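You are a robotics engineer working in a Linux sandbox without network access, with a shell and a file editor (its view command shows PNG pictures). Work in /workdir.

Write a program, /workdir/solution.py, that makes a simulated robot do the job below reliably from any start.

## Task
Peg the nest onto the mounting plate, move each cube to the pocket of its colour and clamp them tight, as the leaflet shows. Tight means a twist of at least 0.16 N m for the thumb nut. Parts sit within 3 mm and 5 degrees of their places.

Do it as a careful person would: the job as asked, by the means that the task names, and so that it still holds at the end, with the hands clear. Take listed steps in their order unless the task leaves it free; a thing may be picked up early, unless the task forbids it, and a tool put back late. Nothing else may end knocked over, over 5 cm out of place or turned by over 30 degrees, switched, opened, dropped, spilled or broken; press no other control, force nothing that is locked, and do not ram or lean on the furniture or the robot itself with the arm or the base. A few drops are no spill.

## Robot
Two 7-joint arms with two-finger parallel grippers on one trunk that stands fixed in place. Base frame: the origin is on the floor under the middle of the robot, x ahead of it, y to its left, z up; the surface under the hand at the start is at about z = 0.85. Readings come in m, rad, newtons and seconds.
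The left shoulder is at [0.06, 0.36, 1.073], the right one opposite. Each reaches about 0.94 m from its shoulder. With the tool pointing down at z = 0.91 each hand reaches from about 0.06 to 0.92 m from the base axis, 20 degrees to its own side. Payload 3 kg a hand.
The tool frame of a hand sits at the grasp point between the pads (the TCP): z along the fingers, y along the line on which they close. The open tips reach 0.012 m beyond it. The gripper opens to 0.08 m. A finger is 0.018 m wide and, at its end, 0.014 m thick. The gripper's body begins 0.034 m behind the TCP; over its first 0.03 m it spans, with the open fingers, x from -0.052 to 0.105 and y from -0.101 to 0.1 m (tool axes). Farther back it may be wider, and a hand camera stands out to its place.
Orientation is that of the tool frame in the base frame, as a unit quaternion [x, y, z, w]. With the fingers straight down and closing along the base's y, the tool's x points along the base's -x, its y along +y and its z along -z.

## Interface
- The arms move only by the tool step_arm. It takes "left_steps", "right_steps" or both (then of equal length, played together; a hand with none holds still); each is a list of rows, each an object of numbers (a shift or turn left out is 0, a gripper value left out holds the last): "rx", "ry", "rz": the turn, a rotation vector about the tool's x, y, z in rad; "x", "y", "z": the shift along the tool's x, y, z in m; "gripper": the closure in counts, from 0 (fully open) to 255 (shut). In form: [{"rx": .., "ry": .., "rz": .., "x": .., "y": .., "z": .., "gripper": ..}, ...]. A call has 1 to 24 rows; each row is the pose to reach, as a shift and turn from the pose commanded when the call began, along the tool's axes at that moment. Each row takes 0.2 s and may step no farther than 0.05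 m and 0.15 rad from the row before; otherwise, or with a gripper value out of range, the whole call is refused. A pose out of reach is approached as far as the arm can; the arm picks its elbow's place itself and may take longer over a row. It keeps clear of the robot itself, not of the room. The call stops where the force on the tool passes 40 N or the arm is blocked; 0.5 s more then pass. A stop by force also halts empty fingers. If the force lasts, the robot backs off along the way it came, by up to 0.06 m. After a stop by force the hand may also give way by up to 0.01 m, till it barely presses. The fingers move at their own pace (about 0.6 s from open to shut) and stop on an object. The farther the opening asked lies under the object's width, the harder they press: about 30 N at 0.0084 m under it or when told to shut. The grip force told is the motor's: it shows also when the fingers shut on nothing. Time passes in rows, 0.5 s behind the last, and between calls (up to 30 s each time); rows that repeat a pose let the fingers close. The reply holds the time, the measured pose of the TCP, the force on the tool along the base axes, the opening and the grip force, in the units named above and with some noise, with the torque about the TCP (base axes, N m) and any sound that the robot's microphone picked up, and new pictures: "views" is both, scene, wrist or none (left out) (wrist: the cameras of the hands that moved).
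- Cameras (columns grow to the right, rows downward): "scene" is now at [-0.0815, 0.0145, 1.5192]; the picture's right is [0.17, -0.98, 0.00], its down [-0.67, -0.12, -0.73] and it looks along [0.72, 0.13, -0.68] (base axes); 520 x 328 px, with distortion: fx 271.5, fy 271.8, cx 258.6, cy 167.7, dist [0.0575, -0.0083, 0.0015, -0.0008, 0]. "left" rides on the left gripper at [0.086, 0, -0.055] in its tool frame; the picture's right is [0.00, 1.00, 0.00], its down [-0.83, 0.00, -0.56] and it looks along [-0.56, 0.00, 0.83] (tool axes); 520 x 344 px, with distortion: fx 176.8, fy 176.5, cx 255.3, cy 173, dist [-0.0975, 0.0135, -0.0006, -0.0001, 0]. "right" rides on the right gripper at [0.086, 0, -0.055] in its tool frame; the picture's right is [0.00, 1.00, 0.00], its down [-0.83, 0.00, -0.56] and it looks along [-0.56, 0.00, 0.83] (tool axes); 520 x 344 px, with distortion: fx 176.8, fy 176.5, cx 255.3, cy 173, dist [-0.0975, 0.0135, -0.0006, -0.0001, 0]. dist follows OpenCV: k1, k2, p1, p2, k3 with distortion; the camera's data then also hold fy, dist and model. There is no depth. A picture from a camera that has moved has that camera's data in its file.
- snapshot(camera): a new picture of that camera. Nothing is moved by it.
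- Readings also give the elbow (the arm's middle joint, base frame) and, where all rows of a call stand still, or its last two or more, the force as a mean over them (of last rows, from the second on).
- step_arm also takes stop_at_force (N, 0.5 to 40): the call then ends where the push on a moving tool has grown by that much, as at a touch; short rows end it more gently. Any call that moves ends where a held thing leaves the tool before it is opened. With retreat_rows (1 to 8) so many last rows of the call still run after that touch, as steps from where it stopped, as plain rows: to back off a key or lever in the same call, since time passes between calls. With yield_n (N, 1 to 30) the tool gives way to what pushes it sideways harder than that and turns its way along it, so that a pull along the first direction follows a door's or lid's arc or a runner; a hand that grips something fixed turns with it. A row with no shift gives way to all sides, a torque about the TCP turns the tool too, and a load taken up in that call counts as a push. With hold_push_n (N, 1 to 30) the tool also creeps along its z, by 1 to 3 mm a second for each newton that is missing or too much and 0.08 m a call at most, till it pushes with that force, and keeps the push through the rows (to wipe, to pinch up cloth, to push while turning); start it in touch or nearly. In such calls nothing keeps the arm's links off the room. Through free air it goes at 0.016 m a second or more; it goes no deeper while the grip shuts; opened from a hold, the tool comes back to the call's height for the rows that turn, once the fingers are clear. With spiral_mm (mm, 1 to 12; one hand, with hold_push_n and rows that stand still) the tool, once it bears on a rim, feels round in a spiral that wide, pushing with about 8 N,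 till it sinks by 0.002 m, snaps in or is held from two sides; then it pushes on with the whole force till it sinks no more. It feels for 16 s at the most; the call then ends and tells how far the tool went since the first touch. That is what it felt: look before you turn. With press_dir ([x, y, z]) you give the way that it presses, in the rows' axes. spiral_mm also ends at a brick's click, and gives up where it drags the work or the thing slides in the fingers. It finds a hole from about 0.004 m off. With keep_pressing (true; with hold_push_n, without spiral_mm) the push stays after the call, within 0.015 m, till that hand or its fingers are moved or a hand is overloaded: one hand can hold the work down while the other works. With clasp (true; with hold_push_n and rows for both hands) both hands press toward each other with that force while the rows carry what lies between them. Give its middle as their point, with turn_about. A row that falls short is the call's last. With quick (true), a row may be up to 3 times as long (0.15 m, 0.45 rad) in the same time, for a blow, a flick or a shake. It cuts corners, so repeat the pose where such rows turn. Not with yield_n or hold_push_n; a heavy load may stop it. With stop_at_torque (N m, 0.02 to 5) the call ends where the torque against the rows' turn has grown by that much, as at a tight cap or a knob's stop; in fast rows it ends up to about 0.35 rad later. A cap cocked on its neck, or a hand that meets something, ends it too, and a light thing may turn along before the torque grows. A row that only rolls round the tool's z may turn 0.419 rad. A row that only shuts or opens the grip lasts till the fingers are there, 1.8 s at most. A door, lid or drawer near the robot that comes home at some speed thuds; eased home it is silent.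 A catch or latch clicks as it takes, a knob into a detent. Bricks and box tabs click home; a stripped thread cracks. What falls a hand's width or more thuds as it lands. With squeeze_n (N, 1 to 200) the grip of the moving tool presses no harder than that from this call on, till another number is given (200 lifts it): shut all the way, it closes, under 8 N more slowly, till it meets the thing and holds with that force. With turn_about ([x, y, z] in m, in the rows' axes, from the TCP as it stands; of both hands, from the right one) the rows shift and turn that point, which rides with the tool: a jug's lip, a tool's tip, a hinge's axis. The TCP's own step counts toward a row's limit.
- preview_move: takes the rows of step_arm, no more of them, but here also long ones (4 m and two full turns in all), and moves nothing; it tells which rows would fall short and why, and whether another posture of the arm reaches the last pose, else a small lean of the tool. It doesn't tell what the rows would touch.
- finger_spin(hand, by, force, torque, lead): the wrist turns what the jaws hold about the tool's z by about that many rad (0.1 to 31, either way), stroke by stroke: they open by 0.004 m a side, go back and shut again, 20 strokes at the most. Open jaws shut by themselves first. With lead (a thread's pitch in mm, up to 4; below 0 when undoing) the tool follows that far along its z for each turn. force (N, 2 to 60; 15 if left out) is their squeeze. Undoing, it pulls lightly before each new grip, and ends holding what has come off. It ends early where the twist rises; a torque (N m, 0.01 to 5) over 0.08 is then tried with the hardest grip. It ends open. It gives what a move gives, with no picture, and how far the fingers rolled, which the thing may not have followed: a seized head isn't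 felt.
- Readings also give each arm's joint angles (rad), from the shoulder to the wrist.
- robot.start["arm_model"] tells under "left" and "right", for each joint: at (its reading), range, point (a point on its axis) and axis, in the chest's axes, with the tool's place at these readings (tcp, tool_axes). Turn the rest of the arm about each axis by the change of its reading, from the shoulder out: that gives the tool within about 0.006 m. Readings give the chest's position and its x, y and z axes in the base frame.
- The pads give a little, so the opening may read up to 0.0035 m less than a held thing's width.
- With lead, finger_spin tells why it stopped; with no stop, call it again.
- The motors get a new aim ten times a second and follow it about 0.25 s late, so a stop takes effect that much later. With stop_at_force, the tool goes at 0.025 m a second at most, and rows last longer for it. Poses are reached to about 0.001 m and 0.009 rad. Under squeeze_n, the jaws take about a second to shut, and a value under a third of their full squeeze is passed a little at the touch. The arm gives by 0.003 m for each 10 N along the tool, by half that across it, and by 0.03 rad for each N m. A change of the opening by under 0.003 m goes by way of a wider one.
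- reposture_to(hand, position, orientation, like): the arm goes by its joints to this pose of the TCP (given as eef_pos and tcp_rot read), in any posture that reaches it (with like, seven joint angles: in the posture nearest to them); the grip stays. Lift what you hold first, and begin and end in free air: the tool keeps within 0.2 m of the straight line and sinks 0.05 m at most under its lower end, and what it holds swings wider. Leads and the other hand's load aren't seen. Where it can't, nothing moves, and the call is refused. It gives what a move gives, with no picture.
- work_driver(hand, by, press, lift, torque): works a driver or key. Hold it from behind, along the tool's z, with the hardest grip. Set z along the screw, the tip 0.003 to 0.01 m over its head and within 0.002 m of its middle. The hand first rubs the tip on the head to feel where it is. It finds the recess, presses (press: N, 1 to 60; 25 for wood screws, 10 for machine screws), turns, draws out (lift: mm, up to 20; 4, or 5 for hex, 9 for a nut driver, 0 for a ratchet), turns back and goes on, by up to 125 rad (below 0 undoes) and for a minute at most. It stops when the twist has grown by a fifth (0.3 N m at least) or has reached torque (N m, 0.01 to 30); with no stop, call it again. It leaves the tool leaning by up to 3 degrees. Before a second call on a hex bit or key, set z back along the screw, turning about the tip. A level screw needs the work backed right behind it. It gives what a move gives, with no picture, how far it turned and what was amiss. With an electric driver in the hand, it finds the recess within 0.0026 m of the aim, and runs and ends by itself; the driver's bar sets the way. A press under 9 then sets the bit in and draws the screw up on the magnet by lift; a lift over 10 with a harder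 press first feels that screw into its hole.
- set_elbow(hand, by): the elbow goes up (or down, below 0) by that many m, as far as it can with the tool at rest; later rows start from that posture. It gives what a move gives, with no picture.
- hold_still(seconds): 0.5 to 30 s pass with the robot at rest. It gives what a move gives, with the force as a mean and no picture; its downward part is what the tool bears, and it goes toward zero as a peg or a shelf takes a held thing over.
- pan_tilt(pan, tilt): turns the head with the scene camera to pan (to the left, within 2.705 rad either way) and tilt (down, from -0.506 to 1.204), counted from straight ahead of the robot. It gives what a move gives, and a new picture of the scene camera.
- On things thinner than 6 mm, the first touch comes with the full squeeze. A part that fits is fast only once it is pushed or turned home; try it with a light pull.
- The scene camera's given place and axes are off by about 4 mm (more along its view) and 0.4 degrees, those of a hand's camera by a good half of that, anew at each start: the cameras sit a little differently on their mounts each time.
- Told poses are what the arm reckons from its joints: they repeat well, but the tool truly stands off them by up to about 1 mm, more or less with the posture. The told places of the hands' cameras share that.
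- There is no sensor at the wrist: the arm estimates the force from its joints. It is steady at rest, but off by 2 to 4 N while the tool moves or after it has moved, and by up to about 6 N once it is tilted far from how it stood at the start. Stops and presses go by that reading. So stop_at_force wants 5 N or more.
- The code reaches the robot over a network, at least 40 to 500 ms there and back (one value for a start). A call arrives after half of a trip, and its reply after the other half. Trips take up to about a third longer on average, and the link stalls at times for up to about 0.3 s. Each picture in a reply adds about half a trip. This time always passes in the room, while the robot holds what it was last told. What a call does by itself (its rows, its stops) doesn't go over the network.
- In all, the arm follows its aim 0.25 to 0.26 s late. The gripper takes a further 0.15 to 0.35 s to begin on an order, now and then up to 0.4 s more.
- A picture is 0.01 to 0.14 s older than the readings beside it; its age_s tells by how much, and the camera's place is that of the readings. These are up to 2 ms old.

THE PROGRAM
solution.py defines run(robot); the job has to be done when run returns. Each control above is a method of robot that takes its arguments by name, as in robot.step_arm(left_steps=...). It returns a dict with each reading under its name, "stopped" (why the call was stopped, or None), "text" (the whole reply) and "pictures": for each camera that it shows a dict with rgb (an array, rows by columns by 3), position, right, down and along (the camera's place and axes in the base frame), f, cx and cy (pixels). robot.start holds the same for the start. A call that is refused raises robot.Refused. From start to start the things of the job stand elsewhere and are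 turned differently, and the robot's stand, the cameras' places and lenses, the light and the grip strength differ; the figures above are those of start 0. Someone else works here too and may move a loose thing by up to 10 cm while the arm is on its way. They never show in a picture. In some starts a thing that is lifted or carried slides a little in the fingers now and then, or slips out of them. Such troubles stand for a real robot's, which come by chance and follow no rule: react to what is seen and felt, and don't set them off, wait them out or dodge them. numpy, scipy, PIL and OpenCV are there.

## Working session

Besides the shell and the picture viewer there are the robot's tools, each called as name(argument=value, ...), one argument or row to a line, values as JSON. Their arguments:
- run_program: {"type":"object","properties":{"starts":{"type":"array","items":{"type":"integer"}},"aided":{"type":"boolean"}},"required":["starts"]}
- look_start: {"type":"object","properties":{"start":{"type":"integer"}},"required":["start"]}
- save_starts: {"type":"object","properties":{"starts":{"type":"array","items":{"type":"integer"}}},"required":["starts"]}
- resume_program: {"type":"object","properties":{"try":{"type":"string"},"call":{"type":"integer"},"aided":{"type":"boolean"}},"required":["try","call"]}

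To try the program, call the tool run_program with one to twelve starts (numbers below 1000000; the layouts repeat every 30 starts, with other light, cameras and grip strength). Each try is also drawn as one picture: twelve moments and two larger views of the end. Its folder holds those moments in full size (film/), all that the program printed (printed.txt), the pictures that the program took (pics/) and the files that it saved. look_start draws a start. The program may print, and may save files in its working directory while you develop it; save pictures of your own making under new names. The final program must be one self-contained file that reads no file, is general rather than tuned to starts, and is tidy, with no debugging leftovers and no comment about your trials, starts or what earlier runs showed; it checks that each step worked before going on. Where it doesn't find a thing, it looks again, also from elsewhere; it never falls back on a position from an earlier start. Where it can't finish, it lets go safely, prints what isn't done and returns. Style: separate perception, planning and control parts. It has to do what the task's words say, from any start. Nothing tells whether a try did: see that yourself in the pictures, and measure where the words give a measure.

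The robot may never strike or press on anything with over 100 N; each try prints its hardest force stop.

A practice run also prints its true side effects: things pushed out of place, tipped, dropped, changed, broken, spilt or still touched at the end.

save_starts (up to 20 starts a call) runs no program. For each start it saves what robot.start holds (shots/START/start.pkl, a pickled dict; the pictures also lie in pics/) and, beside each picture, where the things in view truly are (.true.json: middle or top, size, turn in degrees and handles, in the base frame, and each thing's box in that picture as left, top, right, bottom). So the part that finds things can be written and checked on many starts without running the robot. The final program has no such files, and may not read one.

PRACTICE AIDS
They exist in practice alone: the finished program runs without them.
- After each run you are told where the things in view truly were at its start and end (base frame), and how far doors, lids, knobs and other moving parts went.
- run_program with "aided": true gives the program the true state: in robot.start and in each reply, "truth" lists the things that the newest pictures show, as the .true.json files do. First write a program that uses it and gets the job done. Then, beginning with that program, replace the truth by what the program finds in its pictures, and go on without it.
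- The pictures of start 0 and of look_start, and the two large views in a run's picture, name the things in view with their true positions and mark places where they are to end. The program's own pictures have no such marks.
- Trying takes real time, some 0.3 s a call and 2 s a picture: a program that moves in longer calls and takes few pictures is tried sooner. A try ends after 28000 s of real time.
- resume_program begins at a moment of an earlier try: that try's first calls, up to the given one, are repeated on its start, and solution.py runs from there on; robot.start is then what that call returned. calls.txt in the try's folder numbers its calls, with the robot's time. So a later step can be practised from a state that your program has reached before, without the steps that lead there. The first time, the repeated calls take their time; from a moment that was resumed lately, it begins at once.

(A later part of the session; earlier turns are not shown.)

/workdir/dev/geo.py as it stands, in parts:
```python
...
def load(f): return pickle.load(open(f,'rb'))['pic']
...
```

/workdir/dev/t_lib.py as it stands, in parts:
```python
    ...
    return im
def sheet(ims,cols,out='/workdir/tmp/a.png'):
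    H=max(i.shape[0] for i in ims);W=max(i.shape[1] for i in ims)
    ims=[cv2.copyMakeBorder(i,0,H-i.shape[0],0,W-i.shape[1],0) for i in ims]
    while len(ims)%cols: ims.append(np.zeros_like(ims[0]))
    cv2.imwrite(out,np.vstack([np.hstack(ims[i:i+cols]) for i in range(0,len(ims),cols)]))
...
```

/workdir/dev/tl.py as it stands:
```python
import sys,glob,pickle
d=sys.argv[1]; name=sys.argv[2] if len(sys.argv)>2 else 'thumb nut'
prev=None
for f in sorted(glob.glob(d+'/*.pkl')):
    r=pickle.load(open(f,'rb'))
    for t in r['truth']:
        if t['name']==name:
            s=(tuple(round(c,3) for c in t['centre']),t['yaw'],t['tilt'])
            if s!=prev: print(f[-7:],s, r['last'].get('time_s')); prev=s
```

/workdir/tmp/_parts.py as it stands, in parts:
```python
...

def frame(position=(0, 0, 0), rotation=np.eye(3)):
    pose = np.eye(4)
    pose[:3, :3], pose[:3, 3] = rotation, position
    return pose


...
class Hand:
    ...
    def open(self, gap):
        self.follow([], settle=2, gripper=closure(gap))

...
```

```bash
cd /workdir; for s in 120 122 128 129 131 133 138 141 145 149; do echo == $s; grep -E '^(PRINT|DROP|PICK thumb)' runs/030_start$s/log.txt | grep -v 'injected\|built\|bears' | sed -e 's/Trying again: //' -e 's/PRINT //' -e 's/settle.*open/o/' | cut -c1-100 | sed 's/^#[0-9]* \(there is no way\)/\1/' | uniq -c | sed 's/^ *1 //' | sed 's/^ *//'; python3 dev/tl.py runs/030_start$s | grep -v '0.9[4-9]\|1\.0' | tail -n +2 | sed 's/.pkl//' | tr '\n' ';' ; echo; done
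```

```text
== 120
DROP nest row 9 [0.5878 0.1652 0.9979]
DROP cube row 2 [ 0.7779 -0.0856  0.962 ]
DROP clamp row 5 [0.7059 0.3778 0.9532]
PICK thumb nut (0.6082 0.3554 0.8503 y-0.1 t7.1) left lean 0.00 o 0.044 cost 2.5 [-0.     0.     0.0
DROP nut row 10 [0.6497 0.1336 0.9934]
11 there is no way to take the thumb nut
PICK thumb nut/UP (0.6558 0.1812 0.8572 y-3.9 t34.4) left lean 0.52 o 0.056 cost 16.1 [0.     0.    
PICK thumb nut/UP (0.5448 0.2306 0.8494 y-2.1 t0.0) left lean 0.00 o 0.056 cost 10.7 [0.     0.     
198 ((0.655, 0.177, 0.864), -148.0, 144) 410.0;234 ((0.544, 0.229, 0.888), -143.0, 176) 646.6;240 ((0.544, 0.231, 0.858), -143.0, 180) 661.4;
== 122
DROP nest row 9 [0.7421 0.2363 0.9891]
DROP cube row 10 [ 0.6206 -0.0842  1.0278]
DROP clamp row 2 [0.7248 0.4651 0.9361]
PICK thumb nut (0.5844 0.3888 0.8497 y-0.2 t0.0) left lean 0.00 o 0.056 cost 1.1 [0.    0.    0.016]
DROP nut row 10 [0.6429 0.1786 0.9898]
PICK thumb nut/UP (0.6255 0.2250 0.8494 y0.2 t0.0) left lean 0.00 o 0.056 cost 11.2 [0.     0.     0
201 ((0.626, 0.225, 0.858), -33.0, 180) 431.1;214 ((0.542, -0.004, 1.141), 0.0, 90) 470.9;
== 128
DROP nest row 7 [0.5813 0.0685 1.001 ]
DROP cube row 7 [ 0.7562 -0.4295  1.0278]
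DROP clamp row 11 [0.6336 0.0617 0.9945]
#167 the cross clamp has shifted in the fingers
PICK thumb nut (0.5152 0.2558 0.8487 y0.2 t0.0) left lean 0.00 o 0.056 cost 1.3 [0.    0.    0.016]
#202 the fingers missed the thumb nut
#204 the thumb nut is not where it was
PICK thumb nut (0.4792 0.1639 0.8487 y0.1 t23.8) left lean 0.00 o 0.044 cost 3.1 [0.     0.     0.02
DROP nut row 10 [0.5589 0.0318 0.9892]
PICK thumb nut/UP (0.5405 0.1400 0.8489 y-0.2 t0.0) left lean 0.00 o 0.056 cost 11.4 [0.     0.     
204 ((0.476, 0.164, 0.857), -86.0, 17) 479.6;221 ((0.54, 0.141, 0.858), 146.0, 180) 526.1;235 ((0.541, -0.006, 1.139), 180.0, 91) 569.3;
== 129
DROP nest row 2 [0.7254 0.1663 0.9901]
DROP cube row 10 [ 0.6457 -0.1342  1.0276]
DROP clamp row 2 [0.6754 0.3653 0.9366]
PICK thumb nut (0.5424 0.2223 0.8491 y-0.1 t0.0) left lean 0.00 o 0.056 cost 1.3 [0.    0.    0.016]
DROP nut row 2 [0.5424 0.2223 0.9251]
PICK thumb nut (0.5408 0.2202 0.8496 y0.4 t0.0) left lean 0.00 o 0.056 cost 1.3 [0.    0.    0.016]
DROP nut row 9 [0.5994 0.0491 0.9943]
#211 the thumb nut is not where it was
7 there is no way to take the thumb nut
#235 the thumb nut is not where it was
2 there is no way to take the thumb nut
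#247 the thumb nut is not where it was
4 there is no way to take the thumb nut
#263 the thumb nut is not where it was
there is no way to take the thumb nut
#265 Giving up: too many tries
#267 Not done: the thumb nut is not in place; the thumb nut is not tight.
190 ((0.54, 0.22, 0.858), -58.0, 0) 435.4;206 ((0.614, 0.038, 0.929), -70.0, 69) 479.0;
== 131
DROP nest row 5 [0.6919 0.0393 0.9885]
DROP cube row 2 [ 0.628  -0.5563  0.962 ]
DROP clamp row 3 [0.7276 0.2606 0.9425]
PICK thumb nut (0.5567 0.2378 0.8494 y0.1 t0.0) left lean 0.00 o 0.056 cost 1.6 [0.    0.    0.016]
DROP nut row 9 [0.6147 0.0562 0.9731]
PICK thumb nut (0.5344 0.0726 0.8483 y3.0 t27.2) left lean 0.47 o 0.056 cost 11.5 [-0.001  0.004  0.
#210 the fingers missed the thumb nut
#214 the thumb nut is not where it was
#228 the thumb nut is not where it was
#253 the thumb nut is not where it was
#290 the thumb nut is not where it was
#302 the thumb nut is not where it was
#312 the thumb nut is not where it was
#348 the thumb nut is not to be seen
PICK thumb nut/RIM (0.5324 0.0710 0.8492 y4.4 t9.8) right lean 0.17 o 0.056 cost 11.7 [-0.0004  0.00
DROP nut row 5 [0.521  0.0641 0.95  ]
PICK thumb nut/RIM (0.5780 0.0445 0.8504 y-2.4 t30.1) left lean 0.52 o 0.044 cost 12.6 [0.0027 0.001
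DROP nut row 6 [0.5509 0.056  0.9499]
PICK thumb nut (0.5205 0.0726 0.8491 y0.5 t16.5) left lean 0.00 o 0.056 cost 2.5 [ 0.    -0.     0.0
200 ((0.538, 0.068, 0.863), -133.0, 90) 485.5;212 ((0.538, 0.069, 0.863), -86.0, 90) 523.9;370 ((0.571, 0.041, 0.86), -113.0, 68) 1022.4;
== 133
DROP nest row 4 [0.6975 0.1935 0.9888]
DROP cube row 6 [ 0.6719 -0.3752  1.0277]
DROP clamp row 4 [0.6666 0.36   0.9496]
PICK thumb nut (0.6070 0.5561 0.8500 y-0.1 t0.0) left lean 0.00 o 0.056 cost 1.2 [0.    0.    0.016]
DROP nut row 9 [0.6107 0.3593 0.96  ]
PICK thumb nut (0.7081 0.3729 0.8532 y0.1 t0.0) left lean 0.00 o 0.044 cost 2.5 [0.    0.    0.019]
DROP nut row 11 [0.64   0.1314 0.9957]
PICK thumb nut (0.6413 0.1336 0.8640 y0.2 t0.0) left lean 0.25 o 0.056 cost 13.1 [0.    0.    0.019]
DROP nut row 2 [0.6413 0.1336 0.946 ]
17 there is no way to take the thumb nut
#262 Giving up: too many tries
#264 Not done: the thumb nut is not in place; the thumb nut is not tight.
215 ((0.64, 0.134, 0.873), -30.0, 0) 525.1;230 ((0.642, 0.134, 0.873), -29.0, 0) 570.8;
== 138
DROP nest row 5 [0.606  0.0982 0.9902]
DROP cube row 7 [ 0.7035 -0.0936  1.0276]
#139 the white cube does not go in
DROP clamp row 11 [0.6337 0.1131 0.9949]
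PICK thumb nut (0.5285 0.3502 0.8487 y-0.5 t0.0) left lean 0.00 o 0.056 cost 1.3 [0.    0.    0.016]
DROP nut row 8 [0.5685 0.1886 0.9658]
PICK thumb nut (0.4606 0.1480 0.8446 y-0.3 t0.0) left lean 0.00 o 0.056 cost 1.7 [0.    0.    0.019]
DROP nut row 4 [0.4994 0.1111 0.956 ]
#213 the thumb nut is not where it was
PICK thumb nut (0.4999 0.1164 0.8506 y0.6 t20.8) left lean 0.00 o 0.056 cost 5.0 [0.     0.     0.02
DROP nut row 6 [0.557  0.055  0.9809]
PICK thumb nut (0.5761 0.0449 0.9246 y-7.9 t40.2) left lean 0.00 o 0.056 cost 1.6 [0.    0.    0.016
209 ((0.499, 0.111, 0.858), -105.0, 180) 547.1;230 ((0.571, 0.049, 0.933), 170.0, 46) 606.5;
== 141
DROP nest row 3 [0.592  0.1479 0.9898]
DROP cube row 3 [ 0.7833 -0.2134  0.9839]
DROP clamp row 5 [0.6614 0.2815 0.9555]
#165 the fingers missed the cross clamp
#167 the cross clamp is not where it was
PICK thumb nut (0.6414 0.5229 0.8490 y0.0 t0.0) left lean 0.00 o 0.056 cost 1.3 [0.    0.    0.016]
DROP nut row 9 [0.6317 0.3201 0.9596]
PICK thumb nut (0.6326 0.3116 0.8527 y0.6 t0.0) left lean 0.00 o 0.044 cost 2.7 [0.     0.     0.021
DROP nut row 6 [0.6266 0.1986 0.9651]
PICK thumb nut (0.6244 0.1828 0.8527 y-0.1 t0.0) left lean 0.00 o 0.044 cost 2.8 [0.     0.     0.02
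DROP nut row 6 [0.6194 0.0789 0.9829]
PICK thumb nut (0.6039 0.1246 0.8493 y0.1 t0.0) left lean 0.00 o 0.044 cost 2.0 [0.    0.    0.016]
198 ((0.632, 0.312, 0.862), 66.0, 0) 411.9;213 ((0.624, 0.183, 0.862), 57.0, 0) 442.1;229 ((0.603, 0.125, 0.858), 44.0, 0) 481.1;
== 145
DROP nest row 5 [0.6018 0.0682 0.9877]
DROP cube row 11 [ 0.7451 -0.1683  1.0279]
#82 the blue cube is not where it was
#84 the blue cube is not where it was
DROP clamp row 4 [0.6964 0.2696 0.9506]
PICK thumb nut (0.7414 0.4339 0.8531 y0.2 t0.0) left lean 0.00 o 0.044 cost 2.5 [0.    0.    0.019]
DROP nut row 4 [0.7312 0.3759 0.9434]
PICK thumb nut (0.7320 0.3724 0.8536 y0.4 t0.0) left lean 0.00 o 0.044 cost 2.4 [0.    0.    0.019]
DROP nut row 5 [0.7166 0.2863 0.9521]
PICK thumb nut (0.7134 0.2773 0.8532 y1.0 t0.0) left lean 0.00 o 0.044 cost 2.5 [0.    0.    0.019]
DROP nut row 10 [0.6749 0.0548 1.0004]
#241 the thumb nut is not where it was
3 there is no way to take the thumb nut
PICK thumb nut (0.6729 0.1439 0.8647 y1.1 t31.0) left lean 0.54 o 0.056 cost 12.3 [0.0005 0.0046 0.0
#261 the fingers missed the thumb nut
#263 the thumb nut is not where it was
PICK thumb nut/UP (0.6727 0.1182 0.8488 y-0.1 t0.0) left lean 0.00 o 0.056 cost 11.9 [0.     0.     
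186 ((0.741, 0.435, 0.862), 160.0, 0) 445.7;207 ((0.732, 0.373, 0.862), 158.0, 0) 501.4;222 ((0.713, 0.279, 0.862), 153.0, 0) 535.2;237 ((0.676, 0.13, 0.865), -86.0, 128) 569.5;263 ((0.672, 0.119, 0.858), -118.0, 180) 658.8;276 ((0.539, -0.007, 1.14), 0.0, 90) 696.8;
== 149
DROP nest row 2 [0.7746 0.1828 0.9894]
DROP cube row 11 [ 0.7326 -0.1733  1.0277]
DROP clamp row 8 [0.6977 0.1967 0.9748]
PICK thumb nut (0.5615 0.1738 0.8494 y-0.3 t0.0) left lean 0.00 o 0.056 cost 1.1 [0.    0.    0.016]
DROP nut row 2 [0.5615 0.1738 0.9254]
#206 the thumb nut is not where it was
#220 the thumb nut is not where it was
#234 the thumb nut is not where it was
#242 the thumb nut is not where it was
#252 the thumb nut is not where it was
#278 the thumb nut is not where it was
#304 the thumb nut is not where it was
#326 the thumb nut is not where it was
#346 the thumb nut is not where it was
#354 the thumb nut is not where it was
#368 the thumb nut is not where it was
#404 the thumb nut is not where it was
#426 the thumb nut is not where it was
#452 the thumb nut is not where it was
#485 the thumb nut is not to be seen
PICK thumb nut (0.5612 0.1709 0.8493 y-0.2 t0.0) left lean 0.00 o 0.056 cost 1.1 [0.    0.    0.016]
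DROP nut row 9 [0.6523 0.0219 1.0031]
3 there is no way to take the thumb nut
#521 Giving up: too many tries
#523 Not done: the thumb nut is not in place; the thumb nut is not tight.
202 ((0.56, 0.172, 0.858), -42.0, 0) 450.2;506 ((0.663, 0.043, 0.892), -89.0, 77) 1267.3;
```

```bash
cd /workdir && python3 dev/lg.py 030_start149 198 236 | grep -v "nofind\|step" | cut -c1-170 | head -60; echo; python3 dev/lg.py 030_start133 228 236 | grep -v "nofind\|step" | cut -c1-170 | head -20;
```

```text
DROP nut row 2 [0.5615 0.1738 0.9254]
PRINT #198 Trying again: injected drop of the nut
#202 snap L
   fit thumb nut (0.5606 0.1680 0.8492 y-0.0 t16.1) d [0. 0. 0.] q 0.99/1.00 n72 found v1 err [ 0.3 -1.8 -1.1] dyaw -3.0 tt 0
#204 snap L
   fit thumb nut (0.5612 0.1696 0.8486 y0.2 t9.2) d [ 0.6 1.6 -0.7] q 0.82/0.98 n103 v1 err [ 1.2 -1.1 -1.5] dyaw -2.8 tt 0
#206 snap L
   fit thumb nut (0.5602 0.1707 0.8491 y0.3 t1.4) d [-1. 1.1 0.5] q 0.66/0.00 n125 v1 err [ 0.4 -1.3 -0.9] dyaw -2.7 tt 0
   fit thumb nut (0.5620 0.1644 0.8514 y-0.3 t40.3) d [ 0.8 -5.2 2.9] q 0.55/0.70 n219 any multi v2 err [ 1.1 -2.5 -0.5] dyaw -3.3 tt 0
   fit thumb nut/UP (0.5593 0.1679 0.8562 y1.4 t42.6) d [-1.9 -1.7 7.7] q 0.45/0.83 n317 any multi v2 err [1.1 1. 4.1] dyaw -1.6 tt 0
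   fit thumb nut/RIM (0.5605 0.1749 0.8480 y127.9 t12.8) d [-0.7 5.3 -0.6] q 0.40/0.77 n231 any multi v2 err [ 1.6 -2.1 2.8] dyaw -10.1 tt 0
   fit thumb nut (0.5620 0.1644 0.8514 y-0.3 t40.3) d [ 0. -0. 0.] q 0.49/0.40 n114 inplace v1 err [ 1.2 -2.5 -0.5] dyaw -3.3 tt 0
   fit thumb nut (0.5603 0.1715 0.8428 y0.2 t7.3) d [-0.9 1.9 -5.7] q 0.36/0.56 n122 any multi v1 err [ 0.3 0.5 -7.2] dyaw -2.8 tt 0
   fit thumb nut/UP (0.5614 0.1649 0.8488 y-0.8 t28.2) d [ 0.2 -4.7 0.2] q 0.37/0.79 n169 any multi v1 err [-0.2 -3.7 -2.2] dyaw -3.8 tt 0
   fit thumb nut/RIM (0.5620 0.1819 0.8569 y88.7 t13.9) d [ 0.8 12.3 8.4] q 0.49/0.42 n134 any multi v1 err [-0.2 4.9 11.6] dyaw -4.3 tt 0
   fit thumb nut/UP (0.5615 0.1650 0.8488 y-0.8 t28.2) d [ 0.1 0.1 -0. ] q 0.36/0.79 n169 inplace v1 err [-0.2 -3.6 -2.2] dyaw -3.8 tt 0
PRINT #206 Trying again: the thumb nut is not where it was
#208 snap L
   fit thumb nut (0.5604 0.1716 0.8498 y-0.0 t1.9) d [0. 0. 0.] q 0.80/1.00 n72 found v1 err [ 0.3 -0.1 -0.2] dyaw -3.0 tt 0
#210 snap L
   fit thumb nut (0.5594 0.1708 0.8499 y-0.0 t4.5) d [0. 0. 0.] q 0.75/1.00 n71 found v1 err [-0.6 -0.5 -0.1] dyaw -3.0 tt 0
#212 snap L
   fit thumb nut (0.5606 0.1718 0.8495 y0.0 t1.8) d [0. 0. 0.] q 0.80/0.98 n71 found v1 err [ 0.6 0.1 -0.5] dyaw -3.0 tt 0
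#214 snap L
   fit thumb nut (0.5581 0.1715 0.8499 y-0.0 t3.3) d [0. 0. 0.] q 0.77/1.00 n71 found v1 err [-1.7 -0.1 -0.1] dyaw -3.0 tt 0
#216 snap R
   fit thumb nut (0.5614 0.1722 0.8499 y0.0 t3.6) d [0. 0. 0.] q 0.88/0.97 n76 found v1 err [ 0.9 0.1 -0.1] dyaw -3.0 tt 0
   ...4 fits, best: thumb nut (0.5614 0.1722 0.8499 y0.0 t3.6) d [0. 0. 0.] q 0.88/0.97 n76 found v1 err [ 0.9 0.1 -0.1] dyaw -3.0 tt 0
#218 snap L
   fit thumb nut (0.5550 0.1421 0.8649 y-0.0 t1.1) d [ 2.7 -0.7 -0. ] q 0.02/0.00 n105 v1 err [ -5.2 -29.8 14.9] dyaw -3.0 tt 0
   fit thumb nut (0.5605 0.1708 0.8494 y0.0 t4.7) d [0. 0. 0.] q 0.83/0.99 n103 found v1 err [ 0.8 -0.6 -0.6] dyaw -3.0 tt 0
#220 snap L
   fit thumb nut (0.5469 0.1428 0.8642 y0.2 t13.1) d [-5.4 -0.1 -0.7] q 0.04/0.00 n127 v1 err [-11.4 -28.8 14. ] dyaw -2.8 tt 0
   fit thumb nut (0.5599 0.1716 0.8502 y0.0 t4.2) d [0. 0. 0.] q 0.83/1.00 n123 found v1 err [ 0.5 -0.4 0.1] dyaw -3.0 tt 0
   fit thumb nut (0.5512 0.1425 0.8660 y0.0 t1.7) d [-1.1 -0.4 1. ] q 0.02/0.00 n231 any multi v2 err [ -8.8 -29.3 16. ] dyaw -3.0 tt 0
   fit thumb nut/UP (0.5486 0.1506 0.8665 y0.2 t18.4) d [-3.7 7.8 1.6] q 0.06/0.00 n327 any multi v2 err [ -8.9 -21.8 16.1] dyaw -2.8 tt 0
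   fit thumb nut/RIM (0.5537 0.1417 0.8702 y10.6 t2.6) d [ 1.5 -1.1 5.3] q 0.08/0.00 n284 any multi v2 err [ -8.3 -30.3 25.8] dyaw 7.6 tt 0
   fit thumb nut/UP (0.5486 0.1505 0.8665 y0.2 t18.4) d [ 0. -0.1 0. ] q 0.08/0.00 n183 inplace v1 err [ -8.9 -21.9 16.1] dyaw -2.8 tt 0
   fit thumb nut (0.5479 0.1419 0.8623 y0.2 t11.3) d [-4.4 -1. -2.7] q 0.04/0.00 n125 any multi v1 err [-10.6 -29.8 12.1] dyaw -2.8 tt 0
   fit thumb nut/UP (0.5495 0.1412 0.8660 y0.3 t14.5) d [-2.8 -1.7 1.1] q 0.08/0.00 n177 any multi v1 err [ -9. -29.5 15.8] dyaw -2.7 tt 0
   fit thumb nut/RIM (0.5556 0.1376 0.8657 y8.1 t2.4) d [ 3.3 -5.2 0.7] q 0.08/0.00 n152 any multi v1 err [ -6.6 -34.3 21.2] dyaw 5.1 tt 0
   fit thumb nut (0.5479 0.1419 0.8623 y0.2 t11.3) d [ 0. 0. -0.] q 0.04/0.00 n125 inplace v1 err [-10.6 -29.8 12.1] dyaw -2.8 tt 0
PRINT #220 Trying again: the thumb nut is not where it was
#222 snap L
   fit thumb nut (0.5607 0.1712 0.8495 y0.0 t3.8) d [0. 0. 0.] q 0.86/1.00 n71 found v1 err [ 0.4 -0.5 -0.5] dyaw -3.0 tt 0
#224 snap L
   fit thumb nut (0.5598 0.1699 0.8495 y0.0 t8.6) d [0. 0. 0.] q 0.83/0.99 n71 found v1 err [ 0.1 -0.9 -0.6] dyaw -3.0 tt 0
#226 snap L
   fit thumb nut (0.5609 0.1715 0.8496 y-0.0 t3.4) d [0. 0. 0.] q 0.83/1.00 n73 found v1 err [ 0.8 -0. -0.5] dyaw -3.0 tt 0
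#228 snap L
   fit thumb nut (0.5586 0.1717 0.8498 y0.0 t2.2) d [0. 0. 0.] q 0.79/1.00 n72 found v1 err [-1.6 -0.1 -0.2] dyaw -3.0 tt 0
#230 snap R
   fit thumb nut (0.5616 0.1718 0.8500 y-0.0 t4.0) d [0. 0. 0.] q 0.87/0.97 n76 found v1 err [ 1. -0.2 0. ] dyaw -3.0 tt 0
   ...4 fits, best: thumb nut (0.5616 0.1718 0.8500 y-0.0 t4.0) d [0. 0. 0.] q 0.87/0.97 n76 found v1 err [ 1. -0.2 0. ] dyaw -3.0 tt 0
#232 snap L
   fit thumb nut (0.5410 0.1162 0.8787 y0.2 t4.8) d [-3.2 0.5 -0.2] q 0.11/0.00 n104 v1 err [-18.4 -55.4 28.7] dyaw -2.8 tt 0
   fit thumb nut (0.5594 0.1701 0.8509 y-0.0 t11.4) d [0. 0. 0.] q 0.96/1.00 n92 found v1 err [ 0.5 -0.8 0.7] dyaw -3.0 tt 0
#234 snap L
   fit thumb nut (0.5535 0.1178 0.8783 y-0.1 t4.0) d [ 9.2 2.1 -0.6] q 0.10/0.00 n126 v1 err [ -7.1 -54.3 28.3] dyaw -3.1 tt 0
   fit thumb nut (0.5615 0.1713 0.8506 y0.0 t5.1) d [0. 0. 0.] q 0.91/1.00 n117 found v1 err [ 0.9 -0.4 0.5] dyaw -3.0 tt 0

#230 snap L
   fit thumb nut (0.6493 0.1232 0.8502 y-0.0 t3.3) d [0. 0. 0.] q 0.77/0.96 n72 found v1 err [ 7.3 -10.4 -14.8] dyaw 6.5 tt 0
   ...4 fits, best: thumb nut (0.6493 0.1232 0.8502 y-0.0 t3.3) d [0. 0. 0.] q 0.77/0.96 n72 found v1 err [ 7.3 -10.4 -14.8] dyaw 6.5 tt 0
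   fit thumb nut/RIM (0.6150 0.1771 0.9194 y94.1 t3.9) d [0. 0. 0.] q 0.53/0.79 n89 found v1 err [-26.8 41.5 60.1] dyaw 10.6 tt 0
   fit thumb nut/RIM (0.5895 0.2105 0.9517 y66.5 t0.8) d [0. 0. 0.] q 0.47/0.65 n125 found v1 err [-53.7 73.9 92.2] dyaw 5.5 tt 0
PRINT #230 Trying again: there is no way to take the thumb nut
#232 snap L
   fit thumb nut (0.6462 0.1263 0.8502 y0.0 t4.7) d [0. 0. 0.] q 0.72/0.94 n71 found v1 err [ 4.4 -8.4 -14.8] dyaw 6.5 tt 0
   ...4 fits, best: thumb nut (0.6462 0.1263 0.8502 y0.0 t4.7) d [0. 0. 0.] q 0.72/0.94 n71 found v1 err [ 4.4 -8.4 -14.8] dyaw 6.5 tt 0
PRINT #232 Trying again: there is no way to take the thumb nut
#234 snap L
   fit thumb nut (0.6470 0.1228 0.8501 y-0.0 t10.9) d [0. 0. 0.] q 0.74/0.95 n71 found v1 err [ 4.7 -9.7 -15.1] dyaw 6.5 tt 0
   ...4 fits, best: thumb nut (0.6470 0.1228 0.8501 y-0.0 t10.9) d [0. 0. 0.] q 0.74/0.95 n71 found v1 err [ 4.7 -9.7 -15.1] dyaw 6.5 tt 0
PRINT #234 Trying again: there is no way to take the thumb nut
#236 snap L
   fit thumb nut (0.6463 0.1225 0.8503 y-0.0 t12.1) d [0. 0. 0.] q 0.65/0.98 n70 found v1 err [ 4.4 -9.8 -14.9] dyaw 6.5 tt 0
   ...4 fits, best: thumb nut (0.6463 0.1225 0.8503 y-0.0 t12.1) d [0. 0. 0.] q 0.65/0.98 n70 found v1 err [ 4.4 -9.8 -14.9] dyaw 6.5 tt 0
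PRINT #236 Trying again: there is no way to take the thumb nut
```

```bash
cd /workdir && cat > dev/crop.py <<'E'
"""crop.py name half RUN:n,n,n RUN:n ..."""
import pickle,cv2,sys,numpy as np
name,h=sys.argv[1],int(sys.argv[2]); ims=[]
for a in sys.argv[3:]:
    run,ns=a.split(':')
    for n in ns.split(','):
        r=pickle.load(open(f'/workdir/runs/{run}/{int(n):03d}.pkl','rb'))
        ts=[t for t in r['truth'] if name in t['name']]; p=r['pic']; im=np.asarray(p['rgb'])
        if ts:
            R=np.column_stack([p['right'],p['down'],p['along']]); l=(np.array(ts[0]['centre'])-p['position'])@R
            x=l[:2]/l[2]; r2=x@x; x=x*(1+p['dist'][0]*r2+p['dist'][1]*r2*r2)
            u,v=int(x[0]*p['f']+p['cx']),int(x[1]*p['f']+p['cy']); u=min(max(u,0),519); v=min(max(v,0),343)
            im=cv2.copyMakeBorder(im,h,h,h,h,0)[v:v+2*h,u:u+2*h]
        im=np.ascontiguousarray(cv2.resize(im,(240,240),interpolation=cv2.INTER_CUBIC)[...,::-1])
        cv2.putText(im,f"{run[-3:]}:{n} t{ts[0]['tilt'] if ts else '-'}",(3,14),0,0.45,(0,255,255),1,cv2.LINE_AA); ims.append(im)
while len(ims)%6: ims.append(np.zeros_like(ims[0]))
cv2.imwrite('/workdir/tmp/a.png',np.vstack([np.hstack(ims[i:i+6]) for i in range(0,len(ims),6)]))
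E
for s in 149 131 129 145 138 120; do echo $s $(ls runs/030_start$s/*.pkl | sed 's/.*\///;s/.pkl//' | awk '$1>=196 && $1<262'); done
```

```text
149 202 204 206 208 210 212 214 216 218 220 222 224 226 228 230 232 234 236 238 240 242 244 246 248 250 252 254 256 258 260
131 200 202 204 212 214 216 218 220 222 224 226 228 231 233 236 239 241 243 246 249 251 253 255 257 259 261
129 206 209 211 213 215 218 221 223 225 227 230 233 235 237 239 242 245 247 249 252 255 258 261
145 196 207 209 211 222 224 226 237 239 241 243 245 247 249 251 253 255
138 196 198 209 211 213 215 217 219 230 232 234 240 245 248 250
120 198 200 202 204 206 208 210 212 214 216 218 220 222 224 226 228 234 240 242 251
```

```bash
cd /workdir && ls && wc -l dev/parts/*.py && cat dev/build.sh && cat dev/parts/10_head.py dev/parts/20_models.py
```

```text
__pycache__
dev
pics
runs
shots
solution.py
start0
tmp
  116 dev/parts/10_head.py
  102 dev/parts/20_models.py
  115 dev/parts/30_view.py
  216 dev/parts/40_fit.py
  147 dev/parts/50_find.py
  292 dev/parts/60_plan.py
  130 dev/parts/70_control.py
  162 dev/parts/75_scene.py
  385 dev/parts/80_job.py
 1665 total
#!/bin/sh
cd /workdir
if [ "$1" = final ]; then cat dev/parts/*.py > solution.py; else cat dev/parts/*.py dev/trace.py $1 > solution.py; fi
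python3 -m py_compile solution.py
"""Build the cube fixture as its leaflet shows.

The nest is pegged onto the mounting plate, the blue, red and white cubes go
into their pockets, the cross clamp goes over the post and the thumb nut is
spun on and tightened.

Perception fits solid models of the parts to the pictures of the hand cameras,
planning picks grasps that are in reach and clear of everything else, control
turns poses into rows for the arms, and the job ties these together and checks
each step.  Units are m, rad and N; a pose is a 4 x 4 matrix.
"""
import contextlib
import itertools
import math
from dataclasses import dataclass, field, replace

import cv2
import numpy as np
from scipy.optimize import least_squares
from scipy.spatial.transform import Rotation

# --------------------------------------------------------------------------
# Geometry
# --------------------------------------------------------------------------

QUARTER = math.pi / 2
UP = np.array([0.0, 0.0, 1.0])


def turn(vector):
    return Rotation.from_rotvec(vector).as_matrix()


def turn_vector(rotation):
    return Rotation.from_matrix(rotation).as_rotvec()


def frame(position=(0, 0, 0), rotation=np.eye(3)):
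    pose = np.eye(4)
    pose[:3, :3], pose[:3, 3] = rotation, position
    return pose


def upright(x=0.0, y=0.0, z=0.0, yaw=0.0):
    return frame((x, y, z), turn(UP * yaw))


def inverse(pose):
    return frame(-pose[:3, :3].T @ pose[:3, 3], pose[:3, :3].T)


def transform(pose, points):
    return np.asarray(points, float) @ pose[:3, :3].T + pose[:3, 3]


def shifted(pose, offset):
    return frame(pose[:3, 3] + offset, pose[:3, :3])


def raised(pose, height):
    return shifted(pose, UP * height)


def wrap(angle, period=2 * math.pi):
    return (angle + period / 2) % period - period / 2


def yaw_of(pose):
    return math.atan2(pose[1, 0] - pose[0, 1], pose[0, 0] + pose[1, 1])


def tilt_of(pose):
    return math.acos(np.clip(pose[2, 2], -1, 1))


def levelled(pose):
    return upright(*pose[:3, 3], yaw_of(pose))


def flat_distance(a, b):
    return float(np.linalg.norm(a[:2, 3] - b[:2, 3]))


def unit(vectors):
    return vectors / np.maximum(np.linalg.norm(vectors, axis=-1, keepdims=True), 1e-12)


@dataclass(frozen=True)
class Solid:
    """A box, or a cylinder about its z, given by its middle and half sizes."""
    pose: np.ndarray
    half: np.ndarray
    paint: str = "other"
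    round: bool = False
    traced: bool = False

    def moved(self, pose):
        return replace(self, pose=pose @ self.pose)


def box(x, y, z, paint="other", traced=False, yaw=0.0):
    """A box from its spans; a single number stands for a span of that width about 0."""
    spans = np.array([(-s / 2, s / 2) if np.isscalar(s) else sorted(s) for s in (x, y, z)])
    pose = upright(yaw=yaw) @ frame(spans.mean(1))
    return Solid(pose, np.ptp(spans, axis=1) / 2, paint, False, traced)


def cylinder(diameter, z, paint, traced=False, at=(0, 0)):
    solid = box(diameter, diameter, z, paint, traced).moved(upright(*at))
    return replace(solid, round=True)


def placed(solids, pose):
    return [solid.moved(pose) for solid in solids]


# --------------------------------------------------------------------------
# The parts and the hand
# --------------------------------------------------------------------------

TABLE_Z = 0.85
PLATE_WIDTH, PLATE_HEIGHT, PEG_OFFSET, PEG_LENGTH = 0.2, 0.015, 0.0468, 0.0095
POCKET_OFFSET, PATCH_WIDTH = 0.0355, 0.037
FLOOR_Z, POCKET_Z, RIM_Z, POST_Z, STUD_Z = 0.005, 0.006, 0.014, 0.073, 0.093    # over the nest's underside
POST_WIDTH, STUD_LEAD_IN, THREAD_PITCH_MM = 0.012, 0.008, 1.25
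CUBE_SIZE = 0.0497
CLAMP_Z, HUB_WIDTH, HUB_HEIGHT, ARM_HEIGHT = POCKET_Z + 0.05, 0.028, 0.02, 0.006
NUT_WIDTH, NUT_HEIGHT, BOSS_HEIGHT = 0.027, 0.0158, 0.0053
SKIN = 0.0002

# In the order of the leaflet, as seen from the robot: x away from it, y to its left.
POCKETS = (("blue", 1, 1), ("blue", -1, 1), ("red", 1, -1), ("white", -1, -1))
CORNERS = tuple(itertools.product((-1, 1), repeat=2))
PLATE_HOLES = ([(0.0232, (0, 0))] + [(0.0052, (0, s * 0.055)) for s in (-1, 1)]
               + [(0.0072, (i * PEG_OFFSET, j * PEG_OFFSET)) for i, j in CORNERS])

PAINTS = {"blue": (0.25, 0.5, 1.2), "red": (1.4, 0.55, 0.5), "white": (1.3, 1.3, 1.3),
          "orange": (1.3, 0.7, 0.35), "gold": (0.8, 0.65, 0.25), "steel": (1.0, 1.0, 1.0),
          "dark": (0.3, 0.3, 0.3), "tray": (0.3, 0.55, 0.85)}


@dataclass(frozen=True, eq=False)
class Part:
    """A kind of thing.  Its origin is the middle of its underside (the plate: of its top)."""
    name: str
    solids: list                # what it looks like
    hull: list                  # the room that it takes
    period: float = QUARTER     # the turn about z after which it looks the same


def nest_solids():
    solids = [box(0.132, 0.132, (0, FLOOR_Z), "dark"),
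              box(POST_WIDTH, POST_WIDTH, (RIM_Z, POST_Z - 0.002), traced=True, yaw=QUARTER / 2),
              cylinder(0.008, (POST_Z - 0.002, STUD_Z), "other")]
    for colour, i, j in POCKETS:
        pocket = [box(PATCH_WIDTH, PATCH_WIDTH, (FLOOR_Z, FLOOR_Z + SKIN), colour, traced=True)]
        pocket += [box((0.026, 0.0285), 0.057, (FLOOR_Z, RIM_Z), "dark", yaw=k * QUARTER)
                   for k in range(4)]
        solids += placed(pocket, upright(i * POCKET_OFFSET, j * POCKET_OFFSET))
    return solids


def solid_part(name, body, marks=(), period=QUARTER):
    return Part(name, body + list(marks), body, period)


PLATE = solid_part("mounting plate", [box(PLATE_WIDTH, PLATE_WIDTH, (-PLATE_HEIGHT, -SKIN), "steel")],
                   [cylinder(d, (-SKIN, 0), "dark", True, at) for d, at in PLATE_HOLES], math.pi)
NEST = Part("nest", nest_solids(),
            [box(0.132, 0.132, (-PEG_LENGTH, RIM_Z)),
             box(POST_WIDTH, POST_WIDTH, (RIM_Z, STUD_Z), yaw=QUARTER / 2)], 2 * math.pi)
CUBES = {colour: solid_part(colour + " cube", [box(CUBE_SIZE, CUBE_SIZE, (0, CUBE_SIZE), colour, True)])
         for colour in ("blue", "red", "white")}
CLAMP = solid_part("cross clamp",
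                   [box(0.12, 0.016, (0, ARM_HEIGHT), "orange", True, k * QUARTER) for k in range(2)]
                   + [box(HUB_WIDTH, HUB_WIDTH, (0, HUB_HEIGHT), "orange", True)],
                   [box(0.0128, 0.0128, (HUB_HEIGHT, HUB_HEIGHT + SKIN), "dark", True)])
NUT = solid_part("thumb nut",
                 [cylinder(NUT_WIDTH, (BOSS_HEIGHT, NUT_HEIGHT), "gold", True),
                  cylinder(0.014, (0, BOSS_HEIGHT), "gold", True)],
                 [cylinder(0.0084, (z, z + SKIN), "dark", True) for z in (-SKIN, NUT_HEIGHT)], QUARTER / 4)
TRAY = solid_part("tray",
                  [box(0.16, 0.33, (0, 0.004), "tray", True)]
                  + [box((s * 0.08, s * 0.085), 0.34, (0, 0.014), "tray", True) for s in (-1, 1)]
                  + [box(0.17, (s * 0.165, s * 0.17), (0, 0.014), "tray", True) for s in (-1, 1)], period=math.pi)

# A nut that has tumbled rests in another stance; these are its poses in the frames of those stances.
UPTURNED = frame((0, 0, NUT_HEIGHT), turn((math.pi, 0, 0)))
ON_RIM = frame((-(NUT_HEIGHT + BOSS_HEIGHT) / 2, 0, NUT_WIDTH / 2), turn((0, QUARTER, 0)))
UPTURNED_NUT, NUT_ON_RIM = (replace(NUT, solids=placed(NUT.solids, pose), hull=placed(NUT.hull, pose))
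                            for pose in (UPTURNED, ON_RIM))
NUTS = (NUT, UPTURNED_NUT, NUT_ON_RIM)


def stances(part):
    return NUTS if part in NUTS else (part,)


TABLE = box(3.0, 3.0, (TABLE_Z - 0.1, TABLE_Z))
# The leaflet's stand and the screw feeder behind the plate, in the plate's frame.
BACKDROP = [box((0, side * 0.012), 0.43, (-0.29, 0.004)).moved(frame((0.31, 0.09, 0.25), turn((0, side * 0.35, 0))))
            for side in (-1, 1)] + [box((0.34, 0.56), (0.28, 0.5), (-PLATE_HEIGHT, 0.15))]

FULL_GAP, TIP_REACH = 0.08, 0.012
HAND_BODY = [box(0.05, 0.206, (-0.11, -0.034)), box((-0.052, -0.025), 0.034, (-0.082, -0.045)),
             box((0.073, 0.111), 0.036, (-0.084, -0.048)), box((0.02, 0.09), 0.012, (-0.1, -0.07)),
             box(0.09, 0.09, (-0.26, -0.11)), box(0.13, 0.13, (-0.155, -0.11))]
FOREARM = box((-0.25, 0.05), 0.18, 0.115)                       # about the wrist, x along the forearm
ROLLED_FOREARM = cylinder(0.3, (-0.3, -0.17), "other")          # in the tool's frame


def finger_solids(gap):
    profile = ((0.019, 0.0, 0.0155, -0.006, TIP_REACH), (0.022, 0.009, 0.021, -0.016, -0.006),
               (0.025, 0.011, 0.027, -0.036, -0.016))
    return [box(width, (side * (gap / 2 + inner), side * (gap / 2 + outer)), (back, front), "finger")
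            for side in (-1, 1) for width, inner, outer, back, front in profile]
```

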